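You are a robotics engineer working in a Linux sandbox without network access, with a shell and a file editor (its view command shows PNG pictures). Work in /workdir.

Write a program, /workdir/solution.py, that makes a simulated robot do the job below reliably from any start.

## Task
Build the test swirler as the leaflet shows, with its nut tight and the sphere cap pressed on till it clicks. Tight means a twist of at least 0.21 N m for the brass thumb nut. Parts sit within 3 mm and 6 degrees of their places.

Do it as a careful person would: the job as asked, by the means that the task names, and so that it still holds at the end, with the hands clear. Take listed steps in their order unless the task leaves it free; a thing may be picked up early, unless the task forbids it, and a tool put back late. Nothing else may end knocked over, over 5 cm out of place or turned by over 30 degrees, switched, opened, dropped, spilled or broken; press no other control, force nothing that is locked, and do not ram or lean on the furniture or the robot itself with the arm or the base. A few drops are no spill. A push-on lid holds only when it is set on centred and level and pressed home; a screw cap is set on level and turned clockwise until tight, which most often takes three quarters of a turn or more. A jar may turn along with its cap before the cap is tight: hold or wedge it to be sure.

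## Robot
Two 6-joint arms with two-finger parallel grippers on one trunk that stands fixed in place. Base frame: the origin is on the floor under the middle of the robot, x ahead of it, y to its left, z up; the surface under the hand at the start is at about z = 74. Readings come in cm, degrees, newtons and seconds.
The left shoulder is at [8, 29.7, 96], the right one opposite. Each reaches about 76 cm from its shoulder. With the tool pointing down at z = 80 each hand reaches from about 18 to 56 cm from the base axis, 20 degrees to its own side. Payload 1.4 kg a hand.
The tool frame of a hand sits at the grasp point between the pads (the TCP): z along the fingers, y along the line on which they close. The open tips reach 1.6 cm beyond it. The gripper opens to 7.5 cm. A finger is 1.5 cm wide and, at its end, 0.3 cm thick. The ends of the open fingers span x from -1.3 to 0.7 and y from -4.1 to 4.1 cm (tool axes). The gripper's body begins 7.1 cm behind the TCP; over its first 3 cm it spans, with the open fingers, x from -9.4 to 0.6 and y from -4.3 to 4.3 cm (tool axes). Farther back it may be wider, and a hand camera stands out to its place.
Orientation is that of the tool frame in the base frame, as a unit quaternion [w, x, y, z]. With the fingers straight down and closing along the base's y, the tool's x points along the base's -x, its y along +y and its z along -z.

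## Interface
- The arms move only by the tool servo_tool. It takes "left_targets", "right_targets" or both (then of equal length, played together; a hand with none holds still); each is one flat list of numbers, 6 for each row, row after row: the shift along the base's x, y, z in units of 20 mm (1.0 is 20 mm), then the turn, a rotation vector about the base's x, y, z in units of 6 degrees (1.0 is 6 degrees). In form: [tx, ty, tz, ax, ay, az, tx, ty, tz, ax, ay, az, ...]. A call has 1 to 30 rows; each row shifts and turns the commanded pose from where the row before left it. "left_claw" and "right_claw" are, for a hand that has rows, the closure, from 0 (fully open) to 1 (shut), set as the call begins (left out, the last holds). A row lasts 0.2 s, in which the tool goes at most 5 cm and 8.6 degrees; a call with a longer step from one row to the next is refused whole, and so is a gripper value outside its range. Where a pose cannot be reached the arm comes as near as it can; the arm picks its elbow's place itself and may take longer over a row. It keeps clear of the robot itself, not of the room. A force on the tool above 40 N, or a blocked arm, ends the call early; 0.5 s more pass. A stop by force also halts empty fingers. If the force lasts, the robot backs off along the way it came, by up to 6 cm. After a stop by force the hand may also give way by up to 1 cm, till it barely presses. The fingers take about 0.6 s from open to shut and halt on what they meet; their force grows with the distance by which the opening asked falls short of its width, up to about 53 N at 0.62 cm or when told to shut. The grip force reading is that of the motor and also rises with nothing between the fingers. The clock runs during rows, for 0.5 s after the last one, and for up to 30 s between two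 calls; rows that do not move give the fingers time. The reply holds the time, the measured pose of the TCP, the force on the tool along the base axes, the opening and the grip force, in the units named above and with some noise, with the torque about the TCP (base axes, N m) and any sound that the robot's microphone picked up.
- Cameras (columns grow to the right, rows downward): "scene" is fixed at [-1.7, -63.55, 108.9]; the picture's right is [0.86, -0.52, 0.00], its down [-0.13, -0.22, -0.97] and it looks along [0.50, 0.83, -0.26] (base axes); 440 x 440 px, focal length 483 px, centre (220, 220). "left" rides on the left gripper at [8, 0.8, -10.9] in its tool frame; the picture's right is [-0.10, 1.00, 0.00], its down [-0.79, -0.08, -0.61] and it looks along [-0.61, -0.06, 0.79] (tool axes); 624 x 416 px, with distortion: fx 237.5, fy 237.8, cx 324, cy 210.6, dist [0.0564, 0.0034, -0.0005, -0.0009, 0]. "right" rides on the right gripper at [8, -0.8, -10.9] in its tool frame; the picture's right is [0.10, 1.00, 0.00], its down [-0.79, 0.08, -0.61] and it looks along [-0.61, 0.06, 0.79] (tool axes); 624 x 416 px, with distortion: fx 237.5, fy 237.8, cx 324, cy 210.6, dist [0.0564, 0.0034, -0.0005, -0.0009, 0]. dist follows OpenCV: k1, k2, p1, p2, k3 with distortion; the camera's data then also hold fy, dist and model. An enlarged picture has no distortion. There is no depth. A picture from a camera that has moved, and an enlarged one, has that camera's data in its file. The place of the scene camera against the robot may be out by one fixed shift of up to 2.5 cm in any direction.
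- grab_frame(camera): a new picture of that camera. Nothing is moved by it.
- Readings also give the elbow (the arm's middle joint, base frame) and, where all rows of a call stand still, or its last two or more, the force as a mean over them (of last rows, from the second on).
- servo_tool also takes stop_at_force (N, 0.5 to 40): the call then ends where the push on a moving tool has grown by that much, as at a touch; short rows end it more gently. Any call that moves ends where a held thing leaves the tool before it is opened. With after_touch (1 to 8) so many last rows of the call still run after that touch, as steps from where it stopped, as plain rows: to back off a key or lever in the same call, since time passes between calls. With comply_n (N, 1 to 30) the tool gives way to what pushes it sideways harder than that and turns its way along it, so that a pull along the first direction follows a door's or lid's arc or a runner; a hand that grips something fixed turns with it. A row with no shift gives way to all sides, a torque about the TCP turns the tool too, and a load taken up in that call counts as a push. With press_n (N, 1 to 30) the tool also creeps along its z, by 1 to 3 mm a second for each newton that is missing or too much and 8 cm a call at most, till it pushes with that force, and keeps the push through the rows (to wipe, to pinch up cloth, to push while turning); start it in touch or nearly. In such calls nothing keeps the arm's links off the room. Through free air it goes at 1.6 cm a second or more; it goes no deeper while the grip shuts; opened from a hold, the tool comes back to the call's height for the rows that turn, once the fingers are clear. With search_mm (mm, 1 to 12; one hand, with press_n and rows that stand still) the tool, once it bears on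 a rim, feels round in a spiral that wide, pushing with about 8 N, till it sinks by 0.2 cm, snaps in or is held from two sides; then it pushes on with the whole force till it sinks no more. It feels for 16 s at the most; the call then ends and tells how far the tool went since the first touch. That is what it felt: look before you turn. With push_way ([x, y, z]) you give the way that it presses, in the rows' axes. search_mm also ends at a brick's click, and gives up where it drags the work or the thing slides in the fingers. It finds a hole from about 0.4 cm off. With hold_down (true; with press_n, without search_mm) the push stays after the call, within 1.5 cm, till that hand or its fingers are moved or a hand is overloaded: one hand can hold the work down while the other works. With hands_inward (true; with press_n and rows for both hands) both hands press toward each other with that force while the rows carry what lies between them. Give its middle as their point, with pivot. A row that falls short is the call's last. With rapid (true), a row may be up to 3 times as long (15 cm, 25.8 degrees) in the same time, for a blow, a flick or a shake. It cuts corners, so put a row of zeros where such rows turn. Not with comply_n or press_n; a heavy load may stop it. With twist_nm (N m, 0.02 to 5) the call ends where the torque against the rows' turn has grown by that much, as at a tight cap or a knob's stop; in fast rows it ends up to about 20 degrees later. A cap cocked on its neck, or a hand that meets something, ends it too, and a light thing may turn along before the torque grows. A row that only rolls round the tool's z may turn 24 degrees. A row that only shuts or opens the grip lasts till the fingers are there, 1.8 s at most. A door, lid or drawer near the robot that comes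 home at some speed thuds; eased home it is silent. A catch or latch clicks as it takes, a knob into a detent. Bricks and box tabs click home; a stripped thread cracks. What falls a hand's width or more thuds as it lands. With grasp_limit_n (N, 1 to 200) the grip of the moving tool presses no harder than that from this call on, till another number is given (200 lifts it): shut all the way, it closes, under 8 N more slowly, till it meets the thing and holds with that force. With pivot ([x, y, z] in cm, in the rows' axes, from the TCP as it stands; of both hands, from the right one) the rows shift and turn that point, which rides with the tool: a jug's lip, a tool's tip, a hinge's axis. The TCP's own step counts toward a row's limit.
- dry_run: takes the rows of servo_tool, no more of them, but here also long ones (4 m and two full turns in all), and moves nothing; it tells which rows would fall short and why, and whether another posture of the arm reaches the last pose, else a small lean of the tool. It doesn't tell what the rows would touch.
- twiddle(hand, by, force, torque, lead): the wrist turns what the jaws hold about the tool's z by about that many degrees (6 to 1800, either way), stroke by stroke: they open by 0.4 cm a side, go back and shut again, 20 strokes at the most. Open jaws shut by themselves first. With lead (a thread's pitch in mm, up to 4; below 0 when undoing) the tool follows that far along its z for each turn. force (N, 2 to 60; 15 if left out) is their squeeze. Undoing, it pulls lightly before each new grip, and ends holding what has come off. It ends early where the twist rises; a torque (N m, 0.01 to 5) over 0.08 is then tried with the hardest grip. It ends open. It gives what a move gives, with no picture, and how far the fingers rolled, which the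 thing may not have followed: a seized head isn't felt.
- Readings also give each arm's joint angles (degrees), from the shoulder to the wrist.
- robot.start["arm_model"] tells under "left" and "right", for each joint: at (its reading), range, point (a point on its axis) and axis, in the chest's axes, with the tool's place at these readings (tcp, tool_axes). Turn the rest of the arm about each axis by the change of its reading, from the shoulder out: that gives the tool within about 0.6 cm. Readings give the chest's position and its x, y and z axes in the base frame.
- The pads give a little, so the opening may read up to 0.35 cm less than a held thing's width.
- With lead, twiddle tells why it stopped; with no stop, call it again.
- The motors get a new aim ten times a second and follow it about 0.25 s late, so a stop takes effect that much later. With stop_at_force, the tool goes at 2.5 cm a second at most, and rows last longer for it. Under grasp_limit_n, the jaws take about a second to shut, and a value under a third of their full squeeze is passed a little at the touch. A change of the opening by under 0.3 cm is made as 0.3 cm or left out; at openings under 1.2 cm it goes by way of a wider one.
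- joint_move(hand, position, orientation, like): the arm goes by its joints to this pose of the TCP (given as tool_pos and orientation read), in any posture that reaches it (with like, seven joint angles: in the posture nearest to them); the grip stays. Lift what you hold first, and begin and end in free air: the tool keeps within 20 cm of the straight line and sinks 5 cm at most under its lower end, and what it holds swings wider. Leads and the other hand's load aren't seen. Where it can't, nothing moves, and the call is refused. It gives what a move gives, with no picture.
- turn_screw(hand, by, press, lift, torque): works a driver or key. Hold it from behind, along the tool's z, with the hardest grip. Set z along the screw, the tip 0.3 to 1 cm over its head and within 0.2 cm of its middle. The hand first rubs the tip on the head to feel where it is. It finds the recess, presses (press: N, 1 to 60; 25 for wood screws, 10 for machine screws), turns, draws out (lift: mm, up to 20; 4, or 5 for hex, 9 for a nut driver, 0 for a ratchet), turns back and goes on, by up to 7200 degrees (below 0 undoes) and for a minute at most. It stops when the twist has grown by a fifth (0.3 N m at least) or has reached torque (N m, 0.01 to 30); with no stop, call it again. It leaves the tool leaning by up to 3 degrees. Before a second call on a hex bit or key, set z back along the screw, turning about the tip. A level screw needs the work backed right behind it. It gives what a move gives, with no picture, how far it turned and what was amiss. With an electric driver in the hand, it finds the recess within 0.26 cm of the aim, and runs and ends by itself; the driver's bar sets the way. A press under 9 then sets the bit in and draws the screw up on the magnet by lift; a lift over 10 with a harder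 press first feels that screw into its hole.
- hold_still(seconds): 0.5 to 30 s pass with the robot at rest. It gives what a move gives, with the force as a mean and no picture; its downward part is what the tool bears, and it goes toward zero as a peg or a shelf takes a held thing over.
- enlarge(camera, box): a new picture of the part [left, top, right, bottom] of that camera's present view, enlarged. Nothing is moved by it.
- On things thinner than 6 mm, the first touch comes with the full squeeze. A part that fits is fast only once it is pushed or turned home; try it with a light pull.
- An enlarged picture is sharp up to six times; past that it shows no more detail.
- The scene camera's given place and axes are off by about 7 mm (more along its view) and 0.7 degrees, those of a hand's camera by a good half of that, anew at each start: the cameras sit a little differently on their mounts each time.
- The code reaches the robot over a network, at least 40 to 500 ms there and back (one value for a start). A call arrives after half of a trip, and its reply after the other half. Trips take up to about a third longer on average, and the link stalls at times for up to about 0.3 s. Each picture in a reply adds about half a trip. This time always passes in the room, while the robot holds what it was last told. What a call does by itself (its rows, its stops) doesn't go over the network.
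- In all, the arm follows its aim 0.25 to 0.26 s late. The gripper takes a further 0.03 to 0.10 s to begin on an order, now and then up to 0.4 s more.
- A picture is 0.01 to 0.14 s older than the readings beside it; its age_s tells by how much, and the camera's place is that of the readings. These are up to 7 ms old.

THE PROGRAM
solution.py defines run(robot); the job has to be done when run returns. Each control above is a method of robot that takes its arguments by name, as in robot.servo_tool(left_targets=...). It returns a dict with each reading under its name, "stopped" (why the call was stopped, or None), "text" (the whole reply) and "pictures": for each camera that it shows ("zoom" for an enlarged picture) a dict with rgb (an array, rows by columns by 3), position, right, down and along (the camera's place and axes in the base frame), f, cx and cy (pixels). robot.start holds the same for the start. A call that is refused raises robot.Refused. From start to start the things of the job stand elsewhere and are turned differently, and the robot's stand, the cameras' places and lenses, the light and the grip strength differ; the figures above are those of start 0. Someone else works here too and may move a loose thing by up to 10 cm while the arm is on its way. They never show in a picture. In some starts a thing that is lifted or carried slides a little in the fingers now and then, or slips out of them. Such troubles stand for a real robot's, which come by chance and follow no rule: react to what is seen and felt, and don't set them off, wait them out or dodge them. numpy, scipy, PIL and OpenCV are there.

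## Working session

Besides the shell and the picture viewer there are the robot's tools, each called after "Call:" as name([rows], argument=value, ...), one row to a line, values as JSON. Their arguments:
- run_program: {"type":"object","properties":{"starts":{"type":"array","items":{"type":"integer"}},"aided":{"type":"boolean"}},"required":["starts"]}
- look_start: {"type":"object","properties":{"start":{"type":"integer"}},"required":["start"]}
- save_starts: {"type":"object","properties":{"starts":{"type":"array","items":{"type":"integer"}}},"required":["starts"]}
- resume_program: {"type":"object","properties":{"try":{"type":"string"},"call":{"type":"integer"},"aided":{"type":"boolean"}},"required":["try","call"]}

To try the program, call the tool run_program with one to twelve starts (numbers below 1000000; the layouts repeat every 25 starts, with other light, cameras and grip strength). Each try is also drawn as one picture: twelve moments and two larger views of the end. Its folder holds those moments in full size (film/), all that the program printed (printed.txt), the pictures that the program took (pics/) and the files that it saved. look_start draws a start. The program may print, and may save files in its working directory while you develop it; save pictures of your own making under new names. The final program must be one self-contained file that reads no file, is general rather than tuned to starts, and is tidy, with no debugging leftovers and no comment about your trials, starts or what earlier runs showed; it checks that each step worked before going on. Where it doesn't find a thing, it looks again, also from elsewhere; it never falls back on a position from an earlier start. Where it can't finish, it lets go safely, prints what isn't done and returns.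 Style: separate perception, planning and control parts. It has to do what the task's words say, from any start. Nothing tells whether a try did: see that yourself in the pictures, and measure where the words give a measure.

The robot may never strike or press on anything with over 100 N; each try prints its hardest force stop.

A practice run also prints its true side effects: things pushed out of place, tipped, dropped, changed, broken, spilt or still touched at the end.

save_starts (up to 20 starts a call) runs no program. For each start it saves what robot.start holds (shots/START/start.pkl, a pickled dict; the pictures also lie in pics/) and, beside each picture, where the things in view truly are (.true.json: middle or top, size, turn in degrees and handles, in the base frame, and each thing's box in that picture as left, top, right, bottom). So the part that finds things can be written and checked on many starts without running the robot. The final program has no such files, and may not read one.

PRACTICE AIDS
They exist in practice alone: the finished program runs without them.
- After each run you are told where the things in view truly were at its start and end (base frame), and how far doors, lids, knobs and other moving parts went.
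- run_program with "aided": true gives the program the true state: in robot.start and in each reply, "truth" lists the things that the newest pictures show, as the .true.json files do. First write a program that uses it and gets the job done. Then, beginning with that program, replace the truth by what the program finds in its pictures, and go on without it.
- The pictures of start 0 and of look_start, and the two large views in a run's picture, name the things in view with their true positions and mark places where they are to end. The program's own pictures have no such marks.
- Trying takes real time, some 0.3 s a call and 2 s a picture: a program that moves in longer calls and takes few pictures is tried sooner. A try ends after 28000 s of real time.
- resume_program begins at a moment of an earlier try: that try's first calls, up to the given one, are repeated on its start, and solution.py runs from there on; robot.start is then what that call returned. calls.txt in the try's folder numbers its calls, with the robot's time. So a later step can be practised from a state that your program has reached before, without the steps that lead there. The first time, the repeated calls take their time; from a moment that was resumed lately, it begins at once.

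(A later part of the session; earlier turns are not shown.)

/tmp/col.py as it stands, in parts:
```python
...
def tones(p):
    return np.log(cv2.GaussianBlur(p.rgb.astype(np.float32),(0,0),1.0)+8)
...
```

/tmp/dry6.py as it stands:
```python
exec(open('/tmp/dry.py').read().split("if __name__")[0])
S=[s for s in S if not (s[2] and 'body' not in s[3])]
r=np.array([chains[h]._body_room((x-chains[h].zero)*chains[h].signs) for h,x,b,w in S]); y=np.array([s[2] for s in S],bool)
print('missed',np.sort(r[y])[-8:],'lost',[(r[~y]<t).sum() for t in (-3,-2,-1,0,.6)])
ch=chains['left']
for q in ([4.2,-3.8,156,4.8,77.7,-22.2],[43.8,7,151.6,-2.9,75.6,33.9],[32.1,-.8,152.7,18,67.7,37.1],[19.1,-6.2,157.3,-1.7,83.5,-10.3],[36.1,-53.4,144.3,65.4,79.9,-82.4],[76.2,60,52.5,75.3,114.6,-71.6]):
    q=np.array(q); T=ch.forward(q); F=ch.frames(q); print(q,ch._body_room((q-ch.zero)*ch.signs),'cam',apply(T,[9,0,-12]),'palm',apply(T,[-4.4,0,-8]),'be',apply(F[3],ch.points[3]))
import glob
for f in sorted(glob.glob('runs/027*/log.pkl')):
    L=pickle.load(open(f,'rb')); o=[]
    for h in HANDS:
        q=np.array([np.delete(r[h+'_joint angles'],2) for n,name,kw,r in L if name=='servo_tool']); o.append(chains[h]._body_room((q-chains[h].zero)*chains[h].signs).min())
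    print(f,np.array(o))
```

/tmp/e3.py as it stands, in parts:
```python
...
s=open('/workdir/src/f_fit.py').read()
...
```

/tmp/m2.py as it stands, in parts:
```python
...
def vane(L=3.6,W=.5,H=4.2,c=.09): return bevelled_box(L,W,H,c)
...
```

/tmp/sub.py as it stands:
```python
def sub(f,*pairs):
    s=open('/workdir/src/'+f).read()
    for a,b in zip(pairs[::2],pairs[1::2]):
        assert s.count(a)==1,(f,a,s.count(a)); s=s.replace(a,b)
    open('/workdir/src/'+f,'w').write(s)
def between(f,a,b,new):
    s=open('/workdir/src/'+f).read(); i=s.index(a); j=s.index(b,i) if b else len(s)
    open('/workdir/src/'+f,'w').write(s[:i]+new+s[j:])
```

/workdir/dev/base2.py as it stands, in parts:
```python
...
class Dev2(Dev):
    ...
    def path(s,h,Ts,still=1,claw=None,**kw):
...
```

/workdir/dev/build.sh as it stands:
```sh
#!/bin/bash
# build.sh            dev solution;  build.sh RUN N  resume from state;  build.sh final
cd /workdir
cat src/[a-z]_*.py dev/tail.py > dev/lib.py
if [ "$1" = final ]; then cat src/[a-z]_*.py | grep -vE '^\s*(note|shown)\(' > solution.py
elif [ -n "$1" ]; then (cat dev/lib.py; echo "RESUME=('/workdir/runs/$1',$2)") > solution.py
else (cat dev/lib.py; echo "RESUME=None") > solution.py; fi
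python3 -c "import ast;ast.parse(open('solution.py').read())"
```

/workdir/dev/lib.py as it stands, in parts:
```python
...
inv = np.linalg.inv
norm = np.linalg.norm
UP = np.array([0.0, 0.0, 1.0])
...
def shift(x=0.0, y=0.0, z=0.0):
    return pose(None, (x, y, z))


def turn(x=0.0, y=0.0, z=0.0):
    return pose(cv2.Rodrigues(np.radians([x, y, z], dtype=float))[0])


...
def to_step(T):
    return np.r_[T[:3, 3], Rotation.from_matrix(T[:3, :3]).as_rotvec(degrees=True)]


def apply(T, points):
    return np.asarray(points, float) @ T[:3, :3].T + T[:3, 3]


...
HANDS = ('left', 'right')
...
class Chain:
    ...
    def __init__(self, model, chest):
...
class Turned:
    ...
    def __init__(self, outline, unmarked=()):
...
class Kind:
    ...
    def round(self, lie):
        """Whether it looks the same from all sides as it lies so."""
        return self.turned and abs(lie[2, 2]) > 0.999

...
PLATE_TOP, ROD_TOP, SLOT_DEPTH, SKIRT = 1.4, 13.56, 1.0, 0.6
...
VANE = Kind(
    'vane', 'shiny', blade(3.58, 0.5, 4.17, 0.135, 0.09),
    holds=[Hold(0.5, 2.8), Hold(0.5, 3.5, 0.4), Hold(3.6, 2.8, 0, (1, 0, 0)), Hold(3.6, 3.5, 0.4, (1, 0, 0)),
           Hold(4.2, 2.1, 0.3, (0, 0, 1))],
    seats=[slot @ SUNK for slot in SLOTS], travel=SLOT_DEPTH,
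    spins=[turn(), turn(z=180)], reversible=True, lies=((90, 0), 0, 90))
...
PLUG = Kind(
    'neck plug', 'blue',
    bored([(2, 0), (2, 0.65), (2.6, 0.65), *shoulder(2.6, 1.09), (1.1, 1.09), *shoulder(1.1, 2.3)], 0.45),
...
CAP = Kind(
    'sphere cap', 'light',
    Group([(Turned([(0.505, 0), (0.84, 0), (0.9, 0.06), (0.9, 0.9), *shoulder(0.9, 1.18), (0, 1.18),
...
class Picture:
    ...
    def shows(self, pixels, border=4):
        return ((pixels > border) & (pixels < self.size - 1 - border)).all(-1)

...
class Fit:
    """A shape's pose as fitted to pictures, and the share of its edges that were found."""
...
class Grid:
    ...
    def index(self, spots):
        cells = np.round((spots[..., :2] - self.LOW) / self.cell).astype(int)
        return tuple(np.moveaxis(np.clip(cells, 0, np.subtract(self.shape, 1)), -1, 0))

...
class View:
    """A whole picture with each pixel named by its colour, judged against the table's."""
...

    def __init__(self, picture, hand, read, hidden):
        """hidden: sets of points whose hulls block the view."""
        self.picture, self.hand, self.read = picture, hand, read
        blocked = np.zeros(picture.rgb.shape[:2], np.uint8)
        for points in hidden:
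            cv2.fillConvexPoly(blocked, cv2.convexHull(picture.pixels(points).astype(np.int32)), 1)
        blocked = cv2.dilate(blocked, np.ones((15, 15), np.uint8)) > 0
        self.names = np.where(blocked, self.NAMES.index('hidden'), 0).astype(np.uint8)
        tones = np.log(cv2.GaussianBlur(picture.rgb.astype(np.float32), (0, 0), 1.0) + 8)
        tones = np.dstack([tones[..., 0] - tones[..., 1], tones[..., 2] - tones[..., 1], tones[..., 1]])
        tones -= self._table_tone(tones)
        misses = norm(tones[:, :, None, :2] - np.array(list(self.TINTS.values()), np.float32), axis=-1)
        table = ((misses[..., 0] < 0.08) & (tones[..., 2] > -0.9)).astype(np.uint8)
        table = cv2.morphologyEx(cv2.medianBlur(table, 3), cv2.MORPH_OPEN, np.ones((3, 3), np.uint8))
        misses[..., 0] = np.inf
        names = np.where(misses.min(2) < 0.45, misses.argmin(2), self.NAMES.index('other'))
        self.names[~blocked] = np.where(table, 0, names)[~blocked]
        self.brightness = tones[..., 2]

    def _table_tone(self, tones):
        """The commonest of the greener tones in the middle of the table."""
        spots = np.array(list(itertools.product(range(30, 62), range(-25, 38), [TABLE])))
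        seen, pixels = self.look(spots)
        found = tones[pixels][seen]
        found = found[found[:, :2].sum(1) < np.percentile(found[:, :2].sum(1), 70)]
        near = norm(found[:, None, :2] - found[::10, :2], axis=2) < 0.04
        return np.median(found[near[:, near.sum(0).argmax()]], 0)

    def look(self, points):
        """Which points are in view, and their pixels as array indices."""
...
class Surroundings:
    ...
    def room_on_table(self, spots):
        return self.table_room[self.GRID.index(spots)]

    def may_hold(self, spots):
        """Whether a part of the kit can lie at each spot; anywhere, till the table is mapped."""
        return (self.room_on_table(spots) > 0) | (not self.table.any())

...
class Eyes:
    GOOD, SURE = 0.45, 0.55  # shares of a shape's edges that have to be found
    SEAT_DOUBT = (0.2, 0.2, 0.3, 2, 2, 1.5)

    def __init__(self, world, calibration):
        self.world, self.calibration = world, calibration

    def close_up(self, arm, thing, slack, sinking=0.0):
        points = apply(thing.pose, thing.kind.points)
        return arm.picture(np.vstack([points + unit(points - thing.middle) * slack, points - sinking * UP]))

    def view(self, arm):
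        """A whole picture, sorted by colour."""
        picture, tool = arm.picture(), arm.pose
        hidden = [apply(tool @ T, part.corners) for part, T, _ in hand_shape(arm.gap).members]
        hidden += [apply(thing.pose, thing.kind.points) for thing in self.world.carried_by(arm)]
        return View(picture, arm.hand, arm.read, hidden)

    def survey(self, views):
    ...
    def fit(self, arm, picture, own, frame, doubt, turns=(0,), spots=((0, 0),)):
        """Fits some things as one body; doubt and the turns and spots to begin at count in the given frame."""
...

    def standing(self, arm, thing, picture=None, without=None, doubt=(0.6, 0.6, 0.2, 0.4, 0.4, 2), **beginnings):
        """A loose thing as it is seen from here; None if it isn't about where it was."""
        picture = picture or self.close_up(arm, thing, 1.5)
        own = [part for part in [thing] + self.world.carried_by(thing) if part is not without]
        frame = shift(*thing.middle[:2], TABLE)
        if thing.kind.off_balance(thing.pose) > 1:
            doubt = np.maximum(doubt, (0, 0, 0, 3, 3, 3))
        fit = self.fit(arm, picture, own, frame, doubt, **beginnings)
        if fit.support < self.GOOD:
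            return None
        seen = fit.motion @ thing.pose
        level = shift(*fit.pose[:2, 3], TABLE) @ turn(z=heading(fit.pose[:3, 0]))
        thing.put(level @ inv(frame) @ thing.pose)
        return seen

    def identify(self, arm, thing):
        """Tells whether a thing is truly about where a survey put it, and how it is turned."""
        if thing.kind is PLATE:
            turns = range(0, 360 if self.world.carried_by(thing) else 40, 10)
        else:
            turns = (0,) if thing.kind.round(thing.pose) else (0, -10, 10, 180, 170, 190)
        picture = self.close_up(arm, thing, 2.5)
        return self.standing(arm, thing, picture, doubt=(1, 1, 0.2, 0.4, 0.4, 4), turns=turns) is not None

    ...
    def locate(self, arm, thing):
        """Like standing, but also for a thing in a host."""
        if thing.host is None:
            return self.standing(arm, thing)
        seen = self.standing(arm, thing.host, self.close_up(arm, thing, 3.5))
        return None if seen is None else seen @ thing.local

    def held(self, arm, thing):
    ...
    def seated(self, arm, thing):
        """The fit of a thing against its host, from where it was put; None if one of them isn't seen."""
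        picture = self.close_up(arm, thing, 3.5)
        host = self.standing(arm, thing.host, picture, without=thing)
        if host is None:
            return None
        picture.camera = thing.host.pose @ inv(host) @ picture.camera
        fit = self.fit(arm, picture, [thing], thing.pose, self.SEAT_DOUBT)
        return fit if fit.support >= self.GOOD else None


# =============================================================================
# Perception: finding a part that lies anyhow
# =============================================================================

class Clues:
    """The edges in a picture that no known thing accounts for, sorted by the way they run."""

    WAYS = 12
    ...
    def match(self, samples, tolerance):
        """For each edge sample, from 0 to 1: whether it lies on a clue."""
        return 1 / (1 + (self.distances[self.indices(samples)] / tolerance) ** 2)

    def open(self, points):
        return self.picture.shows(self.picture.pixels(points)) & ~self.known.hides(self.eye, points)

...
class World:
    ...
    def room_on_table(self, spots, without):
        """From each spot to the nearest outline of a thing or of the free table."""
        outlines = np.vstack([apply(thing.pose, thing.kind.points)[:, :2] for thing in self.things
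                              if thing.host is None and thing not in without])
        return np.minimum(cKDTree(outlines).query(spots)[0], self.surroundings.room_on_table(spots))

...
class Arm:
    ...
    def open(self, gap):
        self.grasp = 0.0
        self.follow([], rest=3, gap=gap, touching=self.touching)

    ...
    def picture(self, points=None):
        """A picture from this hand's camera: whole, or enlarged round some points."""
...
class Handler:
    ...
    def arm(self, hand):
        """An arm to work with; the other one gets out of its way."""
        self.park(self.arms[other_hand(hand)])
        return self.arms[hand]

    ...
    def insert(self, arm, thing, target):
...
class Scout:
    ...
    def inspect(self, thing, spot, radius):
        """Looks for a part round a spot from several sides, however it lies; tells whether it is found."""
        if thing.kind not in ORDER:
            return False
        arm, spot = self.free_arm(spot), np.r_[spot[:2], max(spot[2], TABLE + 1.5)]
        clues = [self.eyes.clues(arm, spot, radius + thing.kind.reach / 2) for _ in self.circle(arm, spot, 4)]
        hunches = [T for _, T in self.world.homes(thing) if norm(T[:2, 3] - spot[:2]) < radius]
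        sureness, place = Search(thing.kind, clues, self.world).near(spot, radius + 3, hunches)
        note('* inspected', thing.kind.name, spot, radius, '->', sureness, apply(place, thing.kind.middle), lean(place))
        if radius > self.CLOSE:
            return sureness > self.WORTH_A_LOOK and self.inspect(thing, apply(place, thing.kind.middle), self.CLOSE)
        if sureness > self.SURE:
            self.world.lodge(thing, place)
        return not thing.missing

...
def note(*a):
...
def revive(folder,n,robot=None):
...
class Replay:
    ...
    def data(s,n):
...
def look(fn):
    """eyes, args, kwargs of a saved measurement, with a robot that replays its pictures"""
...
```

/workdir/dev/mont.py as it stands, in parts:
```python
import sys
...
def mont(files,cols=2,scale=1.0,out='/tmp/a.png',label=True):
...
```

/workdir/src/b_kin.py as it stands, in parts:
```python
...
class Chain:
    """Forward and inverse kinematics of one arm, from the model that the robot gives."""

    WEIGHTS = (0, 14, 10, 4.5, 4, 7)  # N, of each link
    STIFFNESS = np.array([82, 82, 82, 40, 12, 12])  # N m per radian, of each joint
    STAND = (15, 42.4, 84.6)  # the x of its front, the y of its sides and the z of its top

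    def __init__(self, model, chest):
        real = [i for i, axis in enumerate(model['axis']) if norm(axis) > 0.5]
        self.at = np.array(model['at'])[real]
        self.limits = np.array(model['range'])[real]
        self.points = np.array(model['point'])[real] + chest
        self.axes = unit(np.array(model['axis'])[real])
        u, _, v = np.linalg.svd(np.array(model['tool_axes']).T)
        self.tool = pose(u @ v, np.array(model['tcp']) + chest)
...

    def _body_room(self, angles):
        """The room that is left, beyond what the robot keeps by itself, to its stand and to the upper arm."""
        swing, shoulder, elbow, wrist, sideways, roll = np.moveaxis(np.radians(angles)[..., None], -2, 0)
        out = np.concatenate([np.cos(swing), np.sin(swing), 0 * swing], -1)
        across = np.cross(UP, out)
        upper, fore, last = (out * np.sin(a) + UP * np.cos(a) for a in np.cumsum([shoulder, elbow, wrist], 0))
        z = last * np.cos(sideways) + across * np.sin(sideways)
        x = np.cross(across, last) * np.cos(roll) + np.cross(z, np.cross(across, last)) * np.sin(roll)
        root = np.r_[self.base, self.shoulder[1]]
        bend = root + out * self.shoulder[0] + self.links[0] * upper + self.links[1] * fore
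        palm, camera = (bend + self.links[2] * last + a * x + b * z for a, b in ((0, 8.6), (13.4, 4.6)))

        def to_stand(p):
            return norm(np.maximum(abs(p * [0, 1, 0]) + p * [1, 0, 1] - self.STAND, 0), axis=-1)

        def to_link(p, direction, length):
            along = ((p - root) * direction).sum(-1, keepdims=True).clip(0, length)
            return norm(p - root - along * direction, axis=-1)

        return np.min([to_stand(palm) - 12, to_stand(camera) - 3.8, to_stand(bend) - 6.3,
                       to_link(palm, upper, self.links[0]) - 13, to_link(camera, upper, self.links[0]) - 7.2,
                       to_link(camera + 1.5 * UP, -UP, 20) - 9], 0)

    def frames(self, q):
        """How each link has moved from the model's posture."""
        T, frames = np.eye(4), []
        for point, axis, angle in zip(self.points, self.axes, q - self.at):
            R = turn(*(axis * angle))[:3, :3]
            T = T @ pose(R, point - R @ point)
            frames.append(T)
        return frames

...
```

```bash
cd /workdir; python3 dev/mont.py 2 1 runs/031_start83/fits/0584_rack.jpg runs/031_start83/fits/0650_rack.jpg runs/031_start76/fits/0330_rack.jpg runs/031_start76/fits/0388_rack.jpg runs/031_start75/fits/0694_vane.jpg runs/031_start75/fits/0735_vane.jpg; grep -E "^(584|650|657|664) " runs/031_start83/notes.txt | cut -c1-120;  grep -E "^(330|337|345|388) +fit" runs/031_start76/notes.txt | cut -c1-120; grep -E "^(694|735) +fit" runs/031_start75/notes.txt
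```

```text
584   fit rack 0.39 924 [-0.27 -0.23 0.17 0.35 0.64 -0.87]
584 !! TROUBLE the rack is not where it was
650   fit rack 0.45 1133 [0.04 0.16 -0.02 0.05 -0.00 0.11]
650 !! TROUBLE the rack is not where it was
657   fit rack 0.43 1146 [-0.06 0.10 0.02 0.17 -0.11 0.38]
657 !! TROUBLE the rack is not where it was
664   fit rack 0.44 1138 [0.03 -0.37 -0.05 -0.14 0.66 -0.32]
664 !! TROUBLE the rack is not where it was
330   fit rack 0.45 1345 [0.17 -0.31 0.11 0.38 0.49 -0.07]
337   fit rack 0.43 1300 [-0.06 -0.02 0.10 0.44 0.50 0.43]
345   fit rack 0.32 808 [-0.31 0.09 0.13 0.40 0.18 0.08]
388   fit rack 0.42 985 [-0.11 0.18 0.20 -0.13 0.24 0.13]
694   fit vane 0.40 412 [-0.08 -0.12 0.12 0.20 0.00 0.00]
735   fit vane 0.44 362 [-0.15 -0.14 0.19 0.10 -0.13 -0.15]
```

View /tmp/a.png

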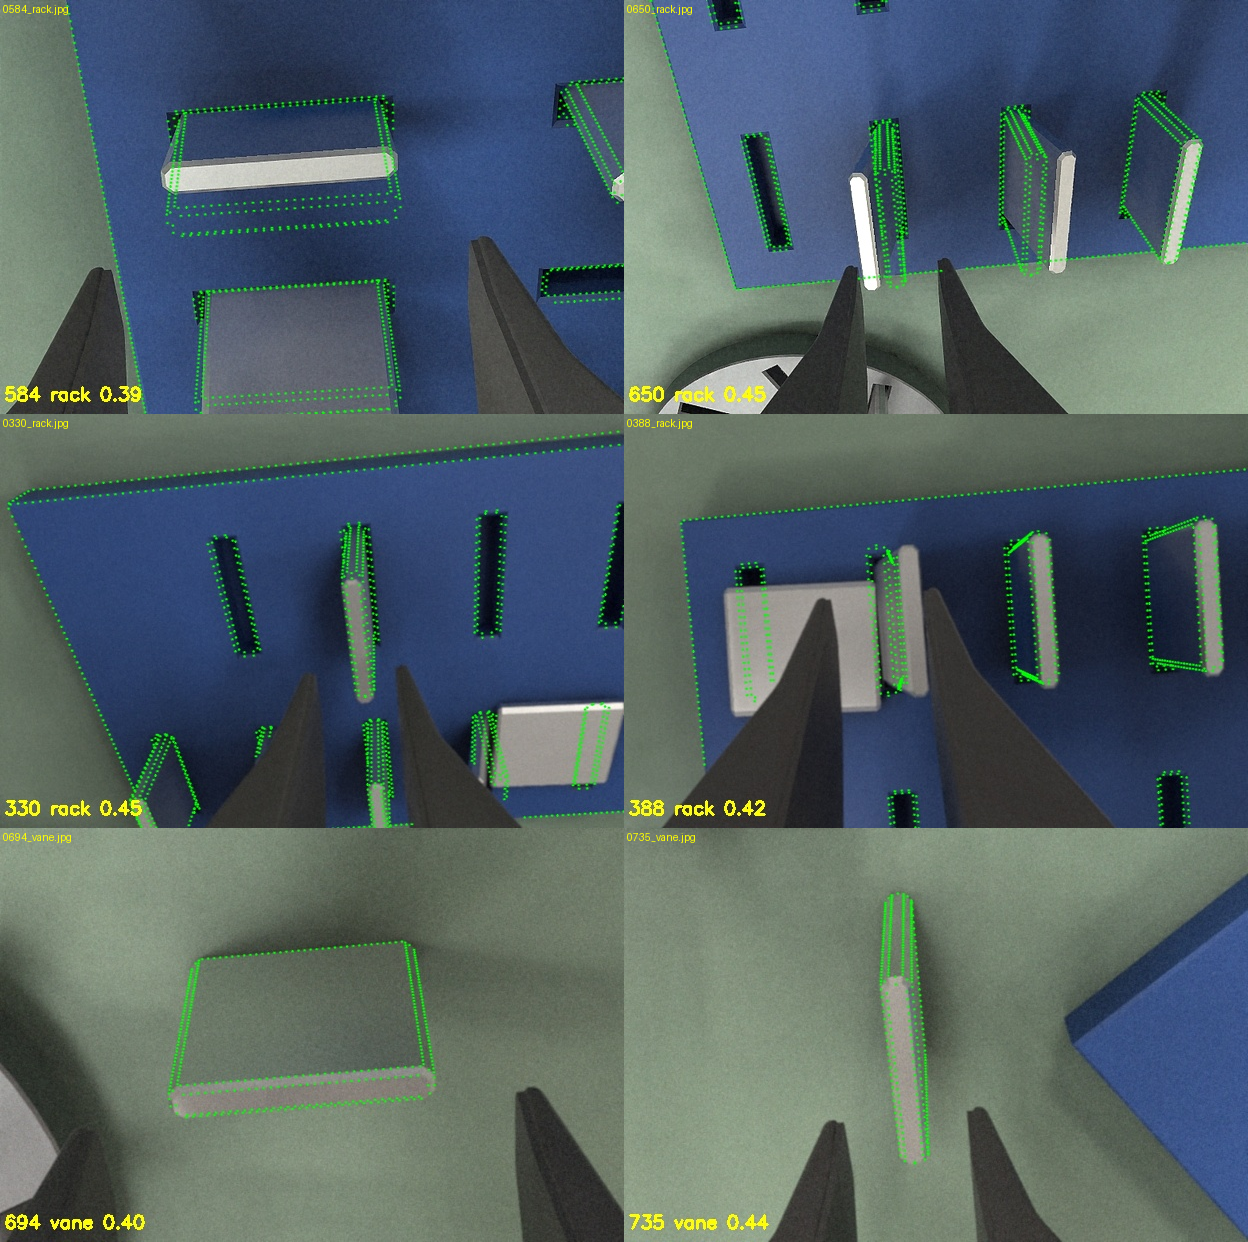

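```bash
cd /workdir; cat /tmp/mem.py; for d in runs/027* runs/031*; do grep -H "inspected" $d/notes.txt | sed 's/runs.0//; s/_start/./; s/.notes.txt//; s/\* inspected//; s/sphere cap/cap/;s/neck plug/plug/' | awk '{printf "%s %s r%s %s (%.0f,%.0f,%.1f,%.0f); ",$1,$2,$6,$8,substr($9,2),$10,$11,$12}'; done | fold -w 4000
```

```text
import sys,resource; sys.path.insert(0,'/workdir/dev')
from lib import *
f='runs/027_start55'
j=revive(f,403)
print(resource.getrusage(0).ru_maxrss/1e3)
R=Replay(f) if os.path.exists(f+'/log.pkl') else None
kind,pics,world,a=fetch(f+'/search428.pkl',j.arms['left'].robot)
spot=a[0]
clues=[]
for pic,whole,hand,read in pics:
    known=[(t.kind.shape,t.pose) for t in world.things if norm(t.middle-spot)<30]
    tool=j.handler.eyes.calibration.tool(hand,read)
    clues.append(Clues(pic,View(whole,hand,read,[]),Group([(hand_shape(7.5),tool)]+known),spot))
print(resource.getrusage(0).ru_maxrss/1e3)
t=time.time(); print(Search(kind,clues,world).near(*a),time.time()-t)
print(resource.getrusage(0).ru_maxrss/1e3)
27.52:338 shroud r10 0.72 (49,-5,75.6,1); 27.52:350 shroud r3 0.80 (49,-5,75.7,0); 27.53:589 collar r10 0.80 (64,7,74.4,0); 27.53:601 collar r3 0.91 (64,7,74.3,180); 27.55:416 shroud r10 0.82 (58,-9,75.8,0); 27.57:661 cap r10 0.66 (46,-16,74.8,87); 27.57:674 cap r3 0.74 (46,-16,74.9,87); 27.59:136 hub r10 0.83 (45,13,76.6,0); 27.59:148 hub r3 0.93 (45,13,76.6,0); 27.60:152 hub r10 0.73 (42,25,75.5,104); 27.60:164 hub r3 0.84 (42,25,75.4,105); 27.60:191 hub r10 0.84 (33,-8,76.7,0); 27.60:203 hub r3 0.88 (33,-7,76.8,1); 31.75:123 hub r10 0.54 (50,16,76.1,90); 31.75:135 hub r3 0.66 (50,17,76.2,90); 31.75:163 hub r10 0.68 (32,24,76.6,0); 31.75:175 hub r3 0.75 (32,23,76.7,0); 31.75:347 vane r10 0.23 (48,20,75.7,58); 31.75:359 vane r3 0.29 (45,15,85.2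,2); 31.75:389 vane r3 0.27 (46,20,75.0,91); 31.75:401 vane r10 0.30 (51,15,76.0,175); 31.75:413 vane r3 0.23 (49,13,76.6,90); 31.75:425 vane r10 0.51 (46,35,77.6,1); 31.75:437 vane r3 0.53 (46,34,77.7,180); 31.75:505 vane r10 0.26 (38,1,75.3,136); 31.75:517 vane r3 0.18 (39,1,76.0,107); 31.75:529 vane r3 0.27 (46,14,85.6,1); 31.75:558 vane r3 0.44 (25,-12,75.4,84); 31.75:577 vane r10 0.28 (25,-14,75.4,91); 31.75:589 vane r3 0.20 (25,-15,75.4,96); 31.75:601 vane r3 0.36 (25,-7,75.4,85); 31.75:634 vane r10 0.13 (25,-16,74.7,88); 31.75:646 vane r3 0.17 (27,-8,74.2,90); 31.75:678 vane r10 0.33 (53,22,76.1,179); 31.75:690 vane r3 0.55 (53,22,76.1,1); 31.75:708 vane r10 0.33 (42,16,76.4,1); 31.75:720 vane r3 0.18 (44,20,75.3,138); 31.75:732 vane r3 0.51 (53,22,76.2,180); 31.75:749 vane r10 0.46 (67,12,76.5,70); 31.75:761 vane r3 0.42 (69,10,74.9,66); 31.75:816 vane r10 0.44 (39,42,76.8,21); 31.75:828 vane r3 0.48 (39,42,77.0,21); 31.75:893 vane r10 0.42 (39,40,77.3,90); 31.75:905 vane r3 0.50 (39,40,77.5,90); 31.75:972 vane r10 0.52 (69,14,75.7,134); 31.75:984 vane r3 0.30 (69,11,75.5,103); 31.75:997 vane r3 0.58 (69,11,75.5,139); 31.75:1014 vane r10 0.48 (68,6,75.7,68); 31.75:1026 vane r3 0.45 (69,7,75.5,47); 31.76:243 vane r10 0.37 (46,38,77.7,6); 31.76:255 vane r3 0.08 (49,39,75.9,47); 31.76:267 vane r3 0.23 (51,25,82.4,89); 31.76:297 vane r3 0.44 (24,33,74.9,89); 31.76:517 vane r10 0.32 (47,27,76.2,2); 31.76:529 vane r3 0.22 (51,26,76.5,89); 31.76:541 vane r3 0.31 (49,21,85.8,118); 31.76:571 vane r3 0.63 (48,34,76.1,0); 31.76:686 vane r10 0.59 (44,30,76.2,0); 31.76:698 vane r3 0.73 (44,30,76.3,180); 31.77:268 vane r10 0.61 (49,9,76.9,50); 31.77:280 vane r3 0.61 (49,9,77.0,50); 31.77:493 nut r10 0.54 (41,-1,74.5,0); 31.77:505 nut r3 0.95 (41,-1,75.1,0); 31.77:682 cap r10 0.19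 (25,-13,75.2,82); 31.77:694 cap r3 0.17 (25,-9,75.4,83); 31.77:727 cap r10 0.41 (44,19,76.0,79); 31.77:739 cap r3 0.20 (44,19,75.7,92); 31.77:751 cap r10 0.13 (39,43,75.0,120); 31.77:764 cap r10 0.35 (45,8,75.7,60); 31.77:777 cap r3 0.34 (44,13,78.5,87); 31.77:789 cap r10 0.31 (41,17,75.7,81); 31.77:801 cap r3 0.37 (41,15,76.2,50); 31.78:477 collar r10 0.51 (43,4,74.6,2); 31.78:489 collar r3 0.91 (43,3,74.5,0); 31.78:516 collar r10 0.57 (45,15,82.9,179); 31.78:528 collar r3 0.78 (45,15,82.9,180); 31.79:202 vane r10 0.72 (45,7,75.9,90); 31.79:214 vane r3 0.71 (45,7,75.8,90); 31.79:243 vane r10 0.85 (28,31,74.4,89); 31.79:255 vane r3 0.91 (28,31,74.5,90); 31.79:301 vane r10 0.50 (50,46,76.5,93); 31.79:313 vane r3 0.41 (54,47,74.7,90); 31.80:160 hub r10 0.00 (47,-0,75.3,99); 31.80:173 hub r3 0.01 (43,14,88.2,116); 31.80:204 hub r3 0.81 (37,-2,75.5,104); 31.80:233 hub r10 0.68 (32,-11,76.5,0); 31.80:245 hub r3 0.73 (32,-11,76.6,0); 31.80:748 nut r10 0.00 (46,-1,75.0,177); 31.80:760 nut r3 0.05 (44,6,86.0,174); 31.80:789 nut r3 0.82 (48,-18,74.3,1); 31.80:887 nut r10 0.57 (36,9,74.7,178); 31.80:901 nut r3 0.87 (36,9,75.1,179); 31.80:929 nut r10 0.69 (33,6,75.5,90); 31.80:941 nut r3 0.86 (33,6,75.5,90); 31.80:1092 cap r10 0.66 (45,-1,75.2,87); 31.80:1104 cap r3 0.84 (45,-1,75.1,87); 31.82:480 nut r10 0.00 (37,11,76.1,91); 31.82:492 nut r3 0.00 (42,7,85.1,88); 31.82:522 nut r3 0.95 (46,-18,74.8,0); 31.82:699 cap r10 0.62 (3
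3,-10,75.1,87); 31.82:713 cap r3 0.87 (33,-10,74.9,87); 31.83:162 vane r10 0.17 (40,15,77.5,88); 31.83:175 vane r3 0.24 (41,7,76.5,19); 31.83:205 vane r3 0.41 (24,10,75.6,92); 31.83:230 vane r10 0.50 (24,13,75.8,85); 31.83:242 vane r3 0.42 (25,12,76.0,86); 31.83:266 vane r10 0.27 (24,15,75.4,94); 31.83:278 vane r3 0.20 (25,13,76.3,176); 31.83:290 vane r3 0.17 (24,10,75.5,90); 31.83:323 vane r10 0.37 (24,8,75.5,90); 31.83:335 vane r3 0.31 (25,8,75.2,179); 31.83:347 vane r3 0.45 (25,14,76.3,177); 31.83:364 vane r10 0.15 (25,14,75.0,88); 31.83:376 vane r3 0.33 (25,19,76.3,175); 31.83:409 vane r10 0.30 (24,7,75.3,82); 31.83:421 vane r3 0.62 (24,11,75.4,90); 31.83:444 vane r10 0.39 (24,13,75.8,90); 31.83:456 vane r3 0.34 (24,13,75.5,95); 31.83:468 vane r3 0.12 (24,15,76.2,85); 31.83:498 vane r10 0.22 (49,14,75.6,4); 31.83:510 vane r10 0.69 (52,27,75.7,90); 31.83:522 vane r3 0.71 (52,27,75.8,90); 31.84:145 hub r10 0.79 (44,15,76.6,0); 31.84:157 hub r3 0.92 (44,15,76.8,0); 31.84:752 cap r10 0.11 (49,34,74.8,60); 31.84:764 cap r3 0.30 (30,31,74.8,89); 31.84:794 cap r3 0.81 (44,-9,75.0,88); 31.86:153 hub r10 0.00 (42,28,76.8,86); 31.86:165 hub r3 0.00 (48,14,89.0,146); 31.86:195 hub r3 0.73 (36,34,76.0,88); 31.86:222 hub r10 0.80 (28,-12,76.6,0); 31.86:234 hub r3 0.87 (28,-12,76.6,1); 31.86:263 hub r10 0.78 (28,-12,76.5,0); 31.86:275 hub r3 0.84 (28,-12,76.6,1); 
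```

```bash
cd /workdir; python3 - <<'E'
import sys; sys.path.insert(0,'/workdir/dev')
from lib import *
from mont import mont
ims=[]
for f,n,spots in (('runs/031_start75',558,[(25,-12),(25.4,-7),(68.7,9.8),(68.6,11.4),(68.6,7)]),('runs/031_start83',205,[(24.4,9.6),(24.3,11.1),(24.6,14.4)]),('runs/031_start79',313,[(53.85,47.06)]),('runs/031_start76',297,[(24.07,33.1)])):
    j=revive(f,n); s=j.world.surroundings
    print(f,s.room_on_table(np.array(spots,float)))
    im=np.dstack([s.heights*7,s.table*120,s.heights*0]).clip(0,255).astype(np.uint8)
    for t in j.world.things:
        if not t.missing: im[s.GRID.index(apply(t.pose,t.kind.points))]=(0,0,255)
    im[s.GRID.index(np.array(spots,float))]=255
    ims.append(cv2.resize(im[::-1,::-1],None,fx=2,fy=2,interpolation=0))
R=Replay('runs/031_start79')
for k in sorted(R.files):
    if 302<=k<=313 and R.log[k][1]=='enlarge': ims.append(cv2.resize(R.data(k)['rgb'],(512,320)))
mont(ims,2)
E
```

```text
runs/031_start75 [0.5 0.5 0.5 0.5 0.5]
runs/031_start83 [0.5 0.5 0.5]
runs/031_start79 [0.5]
runs/031_start76 [0.5]
```

View /tmp/a.png

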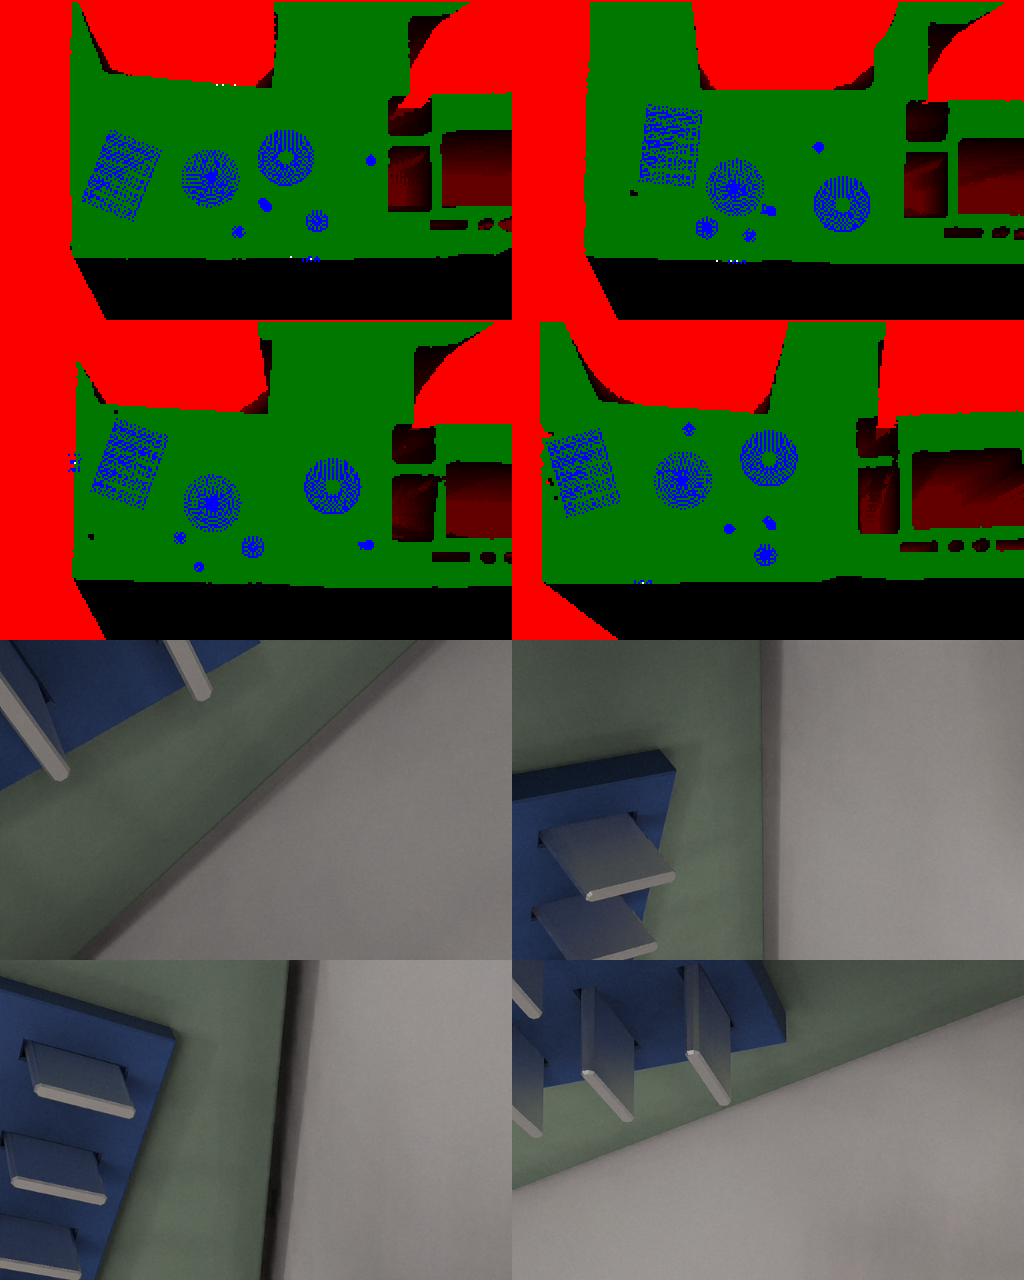

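```bash
cd /workdir; python3 - <<'E'
import sys; sys.path.insert(0,'/tmp')
from sub import *
between('b_kin.py','    def _body_room','    def frames','''    def _body_room(self, angles):
        """The room to the stand and to the upper arm, beyond what the robot keeps by itself."""
        swing, shoulder, elbow, wrist, sideways, roll = np.moveaxis(np.radians(angles)[..., None], -2, 0)
        out = np.concatenate([np.cos(swing), np.sin(swing), 0 * swing], -1)
        across = np.cross(UP, out)
        upper, fore, last = (out * np.sin(a) + UP * np.cos(a) for a in np.cumsum([shoulder, elbow, wrist], 0))
        z = last * np.cos(sideways) + across * np.sin(sideways)
        x = np.cross(across, last) * np.cos(roll) + np.cross(z, np.cross(across, last)) * np.sin(roll)
        root = np.r_[self.base, self.shoulder[1]]
        bend = root + out * self.shoulder[0] + self.links[0] * upper + self.links[1] * fore

        def to_stand(p):
            return norm(np.maximum(np.where([0, 1, 0], abs(p), p) - self.STAND, 0), axis=-1)

        def to_link(p, direction, length):
            along = ((p - root) * direction).sum(-1, keepdims=True).clip(0, length)
            return norm(p - root - along * direction, axis=-1)

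        rooms = [to_stand(bend) - 6]
        for ahead, along, radius in self.BALLS:
            p = bend + self.links[2] * last + ahead * x + along * z
            rooms += [to_stand(p) - radius, to_link(p, upper, self.links[0]) - radius - 3.3,
                      to_link(p, -UP, 20) - radius - 5.4]
        return np.min(rooms, 0)

''')
sub('b_kin.py','''    STAND = (15, 42.4, 84.6)  # the x of its front, the y of its sides and the z of its top
''','''    STAND = (15.6, 42, 85)  # the x of its front, the y of its sides and the z of its top
    BALLS = ((0.2, 10.1, 8.4), (3, 15.8, 6.2), (12.7, 4.2, 3.5))  # round the hand: x and z from the wrist, radius
''')
E
dev/build.sh; python3 /tmp/dry6.py
```

```text
missed [0.39 0.45 0.53 0.67 0.75 0.77 0.85 1.1 ] lost [np.int64(6), np.int64(16), np.int64(63), np.int64(194), np.int64(340)]
[  4.2  -3.8 156.    4.8  77.7 -22.2] -0.6311786497407499 cam [16.89 33.18 86.63] palm [28.96 26.47 88.87] be [ 22.92  28.76 103.44]
[ 43.8   7.  151.6  -2.9  75.6  33.9] -0.5460558100906221 cam [10.09 14.45 87.85] palm [23.43 10.31 87.2 ] be [ 20.23  16.34 101.56]
[ 32.1  -0.8 152.7  18.   67.7  37.1] -3.077630491019412 cam [ 9.09 17.16 93.23] palm [22.18 15.99 88.44] be [ 21.62  20.2  103.59]
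[ 19.1  -6.2 157.3  -1.7  83.5 -10.3] -0.6847960181969737 cam [17.12 28.12 86.4 ] palm [28.7  21.11 89.92] be [ 21.33  24.69 103.67]
[ 36.1 -53.4 144.3  65.4  79.9 -82.4] -0.21764983951533345 cam [ 20.89  34.32 103.53] palm [ 14.61  21.85 102.77] be [ 10.34  26.83 117.32]
[ 76.2  60.   52.5  75.3 114.6 -71.6] -1.2193436679327387 cam [ 29.76 -10.23  99.65] palm [ 20.86 -15.48  90.22] be [ 17.86 -18.35 105.33]
runs/027_start50/log.pkl [-0.09  5.53]
runs/027_start51/log.pkl [5.82 5.71]
runs/027_start52/log.pkl [-1.25  0.52]
runs/027_start53/log.pkl [2.05 5.8 ]
runs/027_start54/log.pkl [3.2  5.81]
runs/027_start56/log.pkl [1.22 5.65]
runs/027_start57/log.pkl [0.34 5.84]
runs/027_start58/log.pkl [5.54 0.38]
runs/027_start59/log.pkl [1.22 5.74]
runs/027_start60/log.pkl [2.54 5.52]
runs/027_start61/log.pkl [3.95 4.6 ]
```

```bash
cd /workdir; for d in runs/02[4-9]* runs/031*; do grep -B1 -H "not where it was" $d/notes.txt | grep -v TROUBLE | grep fit | awk '{print $1,$3,$4,$5}' | sed 's/runs.//; s/.notes.txt//'; done | tr '\n' ';'; echo; python3 - <<'E'
import glob,re,collections,numpy as np
S=collections.defaultdict(list)
for f in glob.glob('/workdir/runs/027*/notes.txt')+glob.glob('/workdir/runs/031*/notes.txt'):
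    for l in open(f):
        m=re.match(r'(\d+)   fit (.*?) (\d\.\d\d) ',l)
        if m and int(m[1])>95: S[m[2]].append(float(m[3]))
for k,v in S.items(): print(k,len(v),np.percentile(v,[0,1,3,10,50,90]).round(2))
E
```

```text
024_start0-453 collar 0.05 316;024_start10-536 back plate 0.00;024_start11-454 collar 0.07 334;024_start2-99 hub 0.05 588;024_start2-354 back plate 0.00;024_start4-575 vane 0.11 390;025_start10-487 rack 0.28 779;025_start10-617 neck plug 0.20;025_start10-651 back plate 0.06;025_start11-127 rack 0.41 1161;025_start3-311 back plate 0.34;025_start3-678 back plate 0.39;025_start3-714 back plate 0.36;025_start3-751 back plate 0.38;025_start3-788 back plate 0.38;025_start3-826 back plate 0.35;025_start3-862 back plate 0.37;025_start3-899 back plate 0.37;025_start3-937 back plate 0.37;025_start3-978 back plate 0.38;025_start3-1015 back plate 0.37;025_start3-1053 back plate 0.35;025_start8-467 nut 0.10 261;025_start9-639 back plate 0.36;027_start52-324 shroud 0.10 1071;027_start53-461 back plate 0.26;027_start53-473 back plate 0.41;027_start53-485 back plate 0.45;027_start53-497 back plate 0.34;027_start53-507 back plate 0.34;027_start53-575 collar 0.04 457;027_start56-420 back plate 0.44;027_start57-647 sphere cap 0.08;027_start59-122 hub 0.04 814;031_start75-563 vane 0.29 306;031_start75-694 vane 0.40 412;031_start75-735 vane 0.44 362;031_start75-956 vane 0.13 350;031_start75-1000 vane 0.18 310;031_start76-330 rack 0.45 1345;031_start76-337 rack 0.43 1300;031_start76-345 rack 0.32 808;031_start76-388 rack 0.42 985;031_start76-395 rack 0.40 1118;031_start80-1078 sphere cap 0.10;031_start83-350 vane 0.10 390;031_start83-584 rack 0.39 924;031_start83-650 rack 0.45 1133;031_start83-657 rack 0.43 1146;031_start83-664 rack 0.44 1138;031_start83-671 rack 0.44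 1040;031_start83-731 rack 0.42 838;031_start83-757 rack 0.45 999;031_start83-764 rack 0.43 958;031_start84-131 hub 0.04 798;
sphere cap 99 [0.06 0.08 0.51 0.62 0.71 0.8 ]
back plate 1035 [0.   0.24 0.4  0.5  0.62 0.69]
hub 63 [0.04 0.04 0.43 0.56 0.65 0.83]
held hub 25 [0.5  0.51 0.53 0.54 0.6  0.75]
rack 610 [0.21 0.43 0.45 0.5  0.59 0.71]
held vane 300 [0.02 0.24 0.29 0.35 0.48 0.6 ]
vane 276 [0.1  0.18 0.25 0.49 0.63 0.72]
shroud 109 [0.1  0.58 0.58 0.63 0.71 0.78]
held shroud 32 [0.56 0.56 0.57 0.57 0.68 0.79]
neck plug 52 [0.6  0.62 0.64 0.66 0.71 0.75]
held neck plug 67 [0.61 0.61 0.61 0.62 0.65 0.71]
collar 45 [0.04 0.27 0.59 0.63 0.71 0.75]
held collar 17 [0.5  0.5  0.51 0.54 0.57 0.62]
nut 42 [0.46 0.52 0.6  0.64 0.7  0.81]
held nut 36 [0.31 0.31 0.32 0.32 0.67 0.74]
held sphere cap 20 [0.48 0.48 0.49 0.49 0.57 0.64]grep: runs/026_start1/notes.txt: No such file or directory
```

```bash
cd /workdir; python3 - <<'E'
import sys; sys.path.insert(0,'/tmp')
from sub import *
sub('h_survey.py','''        return (self.room_on_table(spots) > 0) | (not self.table.any())''','''        return (self.room_on_table(spots) > 1.4) | (not self.table.any())''',
'''    def __init__(self, picture, hand, read, hidden):
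        """hidden: sets of points whose hulls block the view."""''','''    def __init__(self, picture, hand, read, hidden, usual_tone):
        """hidden: sets of points whose hulls block the view. usual_tone: for when little of the table shows."""''',
'''        tones -= self._table_tone(tones)
''','''        self.table_tone = self._table_tone(tones, usual_tone)
        tones -= self.table_tone
''','''    def _table_tone(self, tones):''','''    def _table_tone(self, tones, usual):''',
'''        found = tones[pixels][seen]
''','''        if seen.sum() < 100:
            return usual
        found = tones[pixels][seen]
''','''found[:, :2].sum(1) < np.percentile''','''found[:, :2].sum(1) <= np.percentile''')
sub('i_eyes.py','''    GOOD, SURE = 0.45, 0.55  # shares''','''    FAIR, GOOD, SURE = 0.35, 0.45, 0.55  # shares''',
'''        self.world, self.calibration = world, calibration
''','''        self.world, self.calibration = world, calibration
        self.table_tones = dict.fromkeys(HANDS, 0.0)
''','''        return View(picture, arm.hand, arm.read, hidden)
''','''        view = View(picture, arm.hand, arm.read, hidden, self.table_tones[arm.hand])
        self.table_tones[arm.hand] = view.table_tone
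        return view
''','''without=None, doubt=(0.6, 0.6, 0.2, 0.4, 0.4, 2), **beginnings):''','''without=None, least=FAIR, doubt=(0.6, 0.6, 0.2, 0.4, 0.4, 2),
                 **beginnings):''','''        if fit.support < self.GOOD:
            return None
        seen''','''        if fit.support < least:
            return None
        seen''','''picture, doubt=(1, 1, 0.2, 0.4, 0.4, 4), turns=turns) is not None''','''picture, None, self.GOOD, (1, 1, 0.2, 0.4, 0.4, 4), turns=turns) is not None''',
'''        seen = self.standing(arm, thing.host, self.close_up(arm, thing, 3.5))
        return None if seen is None else seen @ thing.local
''','''        picture = self.close_up(arm, thing, 3.5)
        seen = self.standing(arm, thing.host, picture)
        if seen is None:
            return None
        return seen @ thing.local @ (self.leaning(arm, picture, thing, seen) if thing.kind is VANE else np.eye(4))

    def leaning(self, arm, picture, vane, host):
        """How a vane leans in its slot, if it clearly does; host is its host's pose as seen."""
        picture.camera = vane.host.pose @ inv(host) @ picture.camera
        covers, pivot = self.covers(arm, picture, [vane]), shift(z=SLOT_DEPTH / 2)
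        fits = [Fit(picture, VANE.shape, vane.pose @ pivot @ turn(x=angle) @ inv(pivot), self.SLOT_DOUBT, covers)
                for angle in (0, -7, 7, -10, 10, -13, 13)]
        best = max(fits, key=lambda fit: fit.support)
        note('  leaning', fits[0].support, best.support, to_step(inv(vane.pose) @ best.pose))
        return inv(vane.pose) @ best.pose if best.support > max(1.5 * fits[0].support, self.FAIR) else np.eye(4)
''','''    SEAT_DOUBT = (0.2, 0.2, 0.3, 2, 2, 1.5)
''','''    SEAT_DOUBT, SLOT_DOUBT = (0.2, 0.2, 0.3, 2, 2, 1.5), (0.05, 0.05, 0.05, 1.2, 0.3, 0.3)
''')
E
dev/build.sh; cat > /tmp/lean.py <<'E'
import sys,glob; sys.path.insert(0,'/workdir/dev')
import lib
from lib import *
out=[]
lib.note=lambda *a: out.append(a) if a[0]=='  leaning' else None
for f in sys.argv[1:]:
    row=[]
    for fn in sorted(glob.glob(f+'/eyes/*locate.pkl')):
        e,a,k=look(fn)
        if a[1].kind is VANE and a[1].host is not None:
            out.clear(); r=e.locate(*a)
            if out:
                _,s0,s1,st=out[0]; row.append('%s:%.2f'%(fn.split('/')[-1][1:4],s0)+(' ->%.2f(%.0f)%s'%(s1,st[3],'!!!' if s1>max(1.5*s0,.35) else '') if s1>s0*1.1 else ''))
            else: row.append('None')
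    print(f,' '.join(row),flush=True)
E
python3 /tmp/lean.py runs/031_start83 runs/031_start75 runs/027_start50 runs/027_start52 runs/027_start54 runs/027_start57 & python3 /tmp/lean.py runs/031_start76 runs/031_start79 runs/027_start53 runs/027_start56 runs/027_start58 runs/027_start60; wait
```

```text
runs/031_start83 134:0.69 140:0.71 525:0.55 530:0.71 583:0.15 ->0.55(12)!!! 590:0.67 595:0.58 612:0.66 617:0.75 630:0.57 635:0.63 649:0.30 ->0.62(11)!!! 656:0.25 ->0.59(-12)!!! 663:0.29 ->0.59(12)!!! 670:0.28 ->0.66(-12)!!! 677:0.79 684:0.68 711:0.73 716:0.64 730:0.25 ->0.62(12)!!! 756:0.28 ->0.62(13)!!! 763:0.24 ->0.60(-12)!!!
runs/031_start76 138:0.60 143:0.45 171:0.50 176:0.47 195:0.53 200:0.52 216:0.60 221:0.55 299:0.60 304:0.54 329:0.48 336:0.51 None 367:0.41 372:0.39 387:0.35 ->0.48(-13) 394:0.63 402:0.34 ->0.60(-10)!!! 407:0.45 ->0.51(-13) 453:0.27 ->0.57(-11)!!! 458:0.58 471:0.49 476:0.48 490:0.51 495:0.50 593:0.50 598:0.54 612:0.59 618:0.69 659:0.45 664:0.51 720:0.46 725:0.53 739:0.63 745:0.66 787:0.51 794:0.51
runs/031_start75 198:0.48 203:0.53 221:0.44 226:0.48 241:0.52 246:0.45 271:0.52 276:0.49 302:0.49 307:0.46 320:0.52 325:0.43 460:0.51 465:0.46 478:0.40 483:0.49 763:0.53 769:0.47 793:0.48 798:0.49 928:0.44 933:0.50
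runs/031_start79 175:0.63 180:0.64 315:0.67 323:0.58 337:0.63 343:0.52 356:0.64 361:0.59 378:0.61 384:0.60 402:0.74 407:0.61 422:0.60 427:0.68 443:0.63 448:0.64 481:0.74 486:0.65 566:0.65 572:0.62
runs/027_start50 117:0.54 122:0.56 139:0.56 147:0.54 161:0.56 166:0.58 183:0.50 188:0.57 201:0.59 206:0.50 219:0.49 227:0.48 245:0.60 252:0.52 277:0.56 282:0.53 295:0.53 300:0.59 315:0.51 320:0.49
runs/027_start53 182:0.52 187:0.52 215:0.54 220:0.54 237:0.57 242:0.58 256:0.57 261:0.59 277:0.48 283:0.50 300:0.56 305:0.48 318:0.55 323:0.53 340:0.57 347:0.52 373:0.61 378:0.47 404:0.59 409:0.53 426:0.50 431:0.56
runs/027_start52 117:0.47 122:0.48 138:0.52 143:0.51 156:0.56 161:0.51 180:0.50 185:0.54 203:0.55 208:0.53 221:0.61 226:0.52 240:0.55 245:0.52 268:0.62 273:0.54 304:0.52 309:0.56
runs/027_start56 138:0.63 143:0.64 158:0.58 163:0.66 176:0.62 182:0.70 206:0.65 211:0.62 228:0.61 233:0.68 247:0.71 252:0.70 268:0.67 273:0.67 303:0.64 308:0.73 321:0.71 326:0.63 343:0.60 350:0.66
runs/027_start54 138:0.62 143:0.50 158:0.50 164:0.50 178:0.50 183:0.52 196:0.54 201:0.52 218:0.65 223:0.51 240:0.53 245:0.53 262:0.72 267:0.51 281:0.52 286:0.50 316:0.52 321:0.51 334:0.55 339:0.53 ->0.63(-7) 354:0.48 359:0.48
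runs/027_start58 135:0.67 140:0.64 153:0.68 160:0.65 177:0.61 182:0.56 226:0.70 231:0.70 248:0.61 254:0.59 269:0.62 274:0.73 289:0.58 294:0.71 325:0.66 331:0.66 355:0.66 362:0.63 379:0.61 384:0.67
runs/027_start57 149:0.61 154:0.73 170:0.67 175:0.70 188:0.63 193:0.62 209:0.68 214:0.69 228:0.63 233:0.64 250:0.66 255:0.71 271:0.69 276:0.71 298:0.64 303:0.61 332:0.73 337:0.68
runs/027_start60 230:0.58 235:0.66 249:0.66 254:0.59 271:0.61 276:0.64 293:0.63 298:0.58 315:0.60 320:0.65 334:0.54 339:0.68 364:0.58 369:0.60 385:0.61 390:0.60 404:0.64 409:0.64 435:0.62 440:0.56 458:0.67 464:0.62 479:0.57 484:0.63
```

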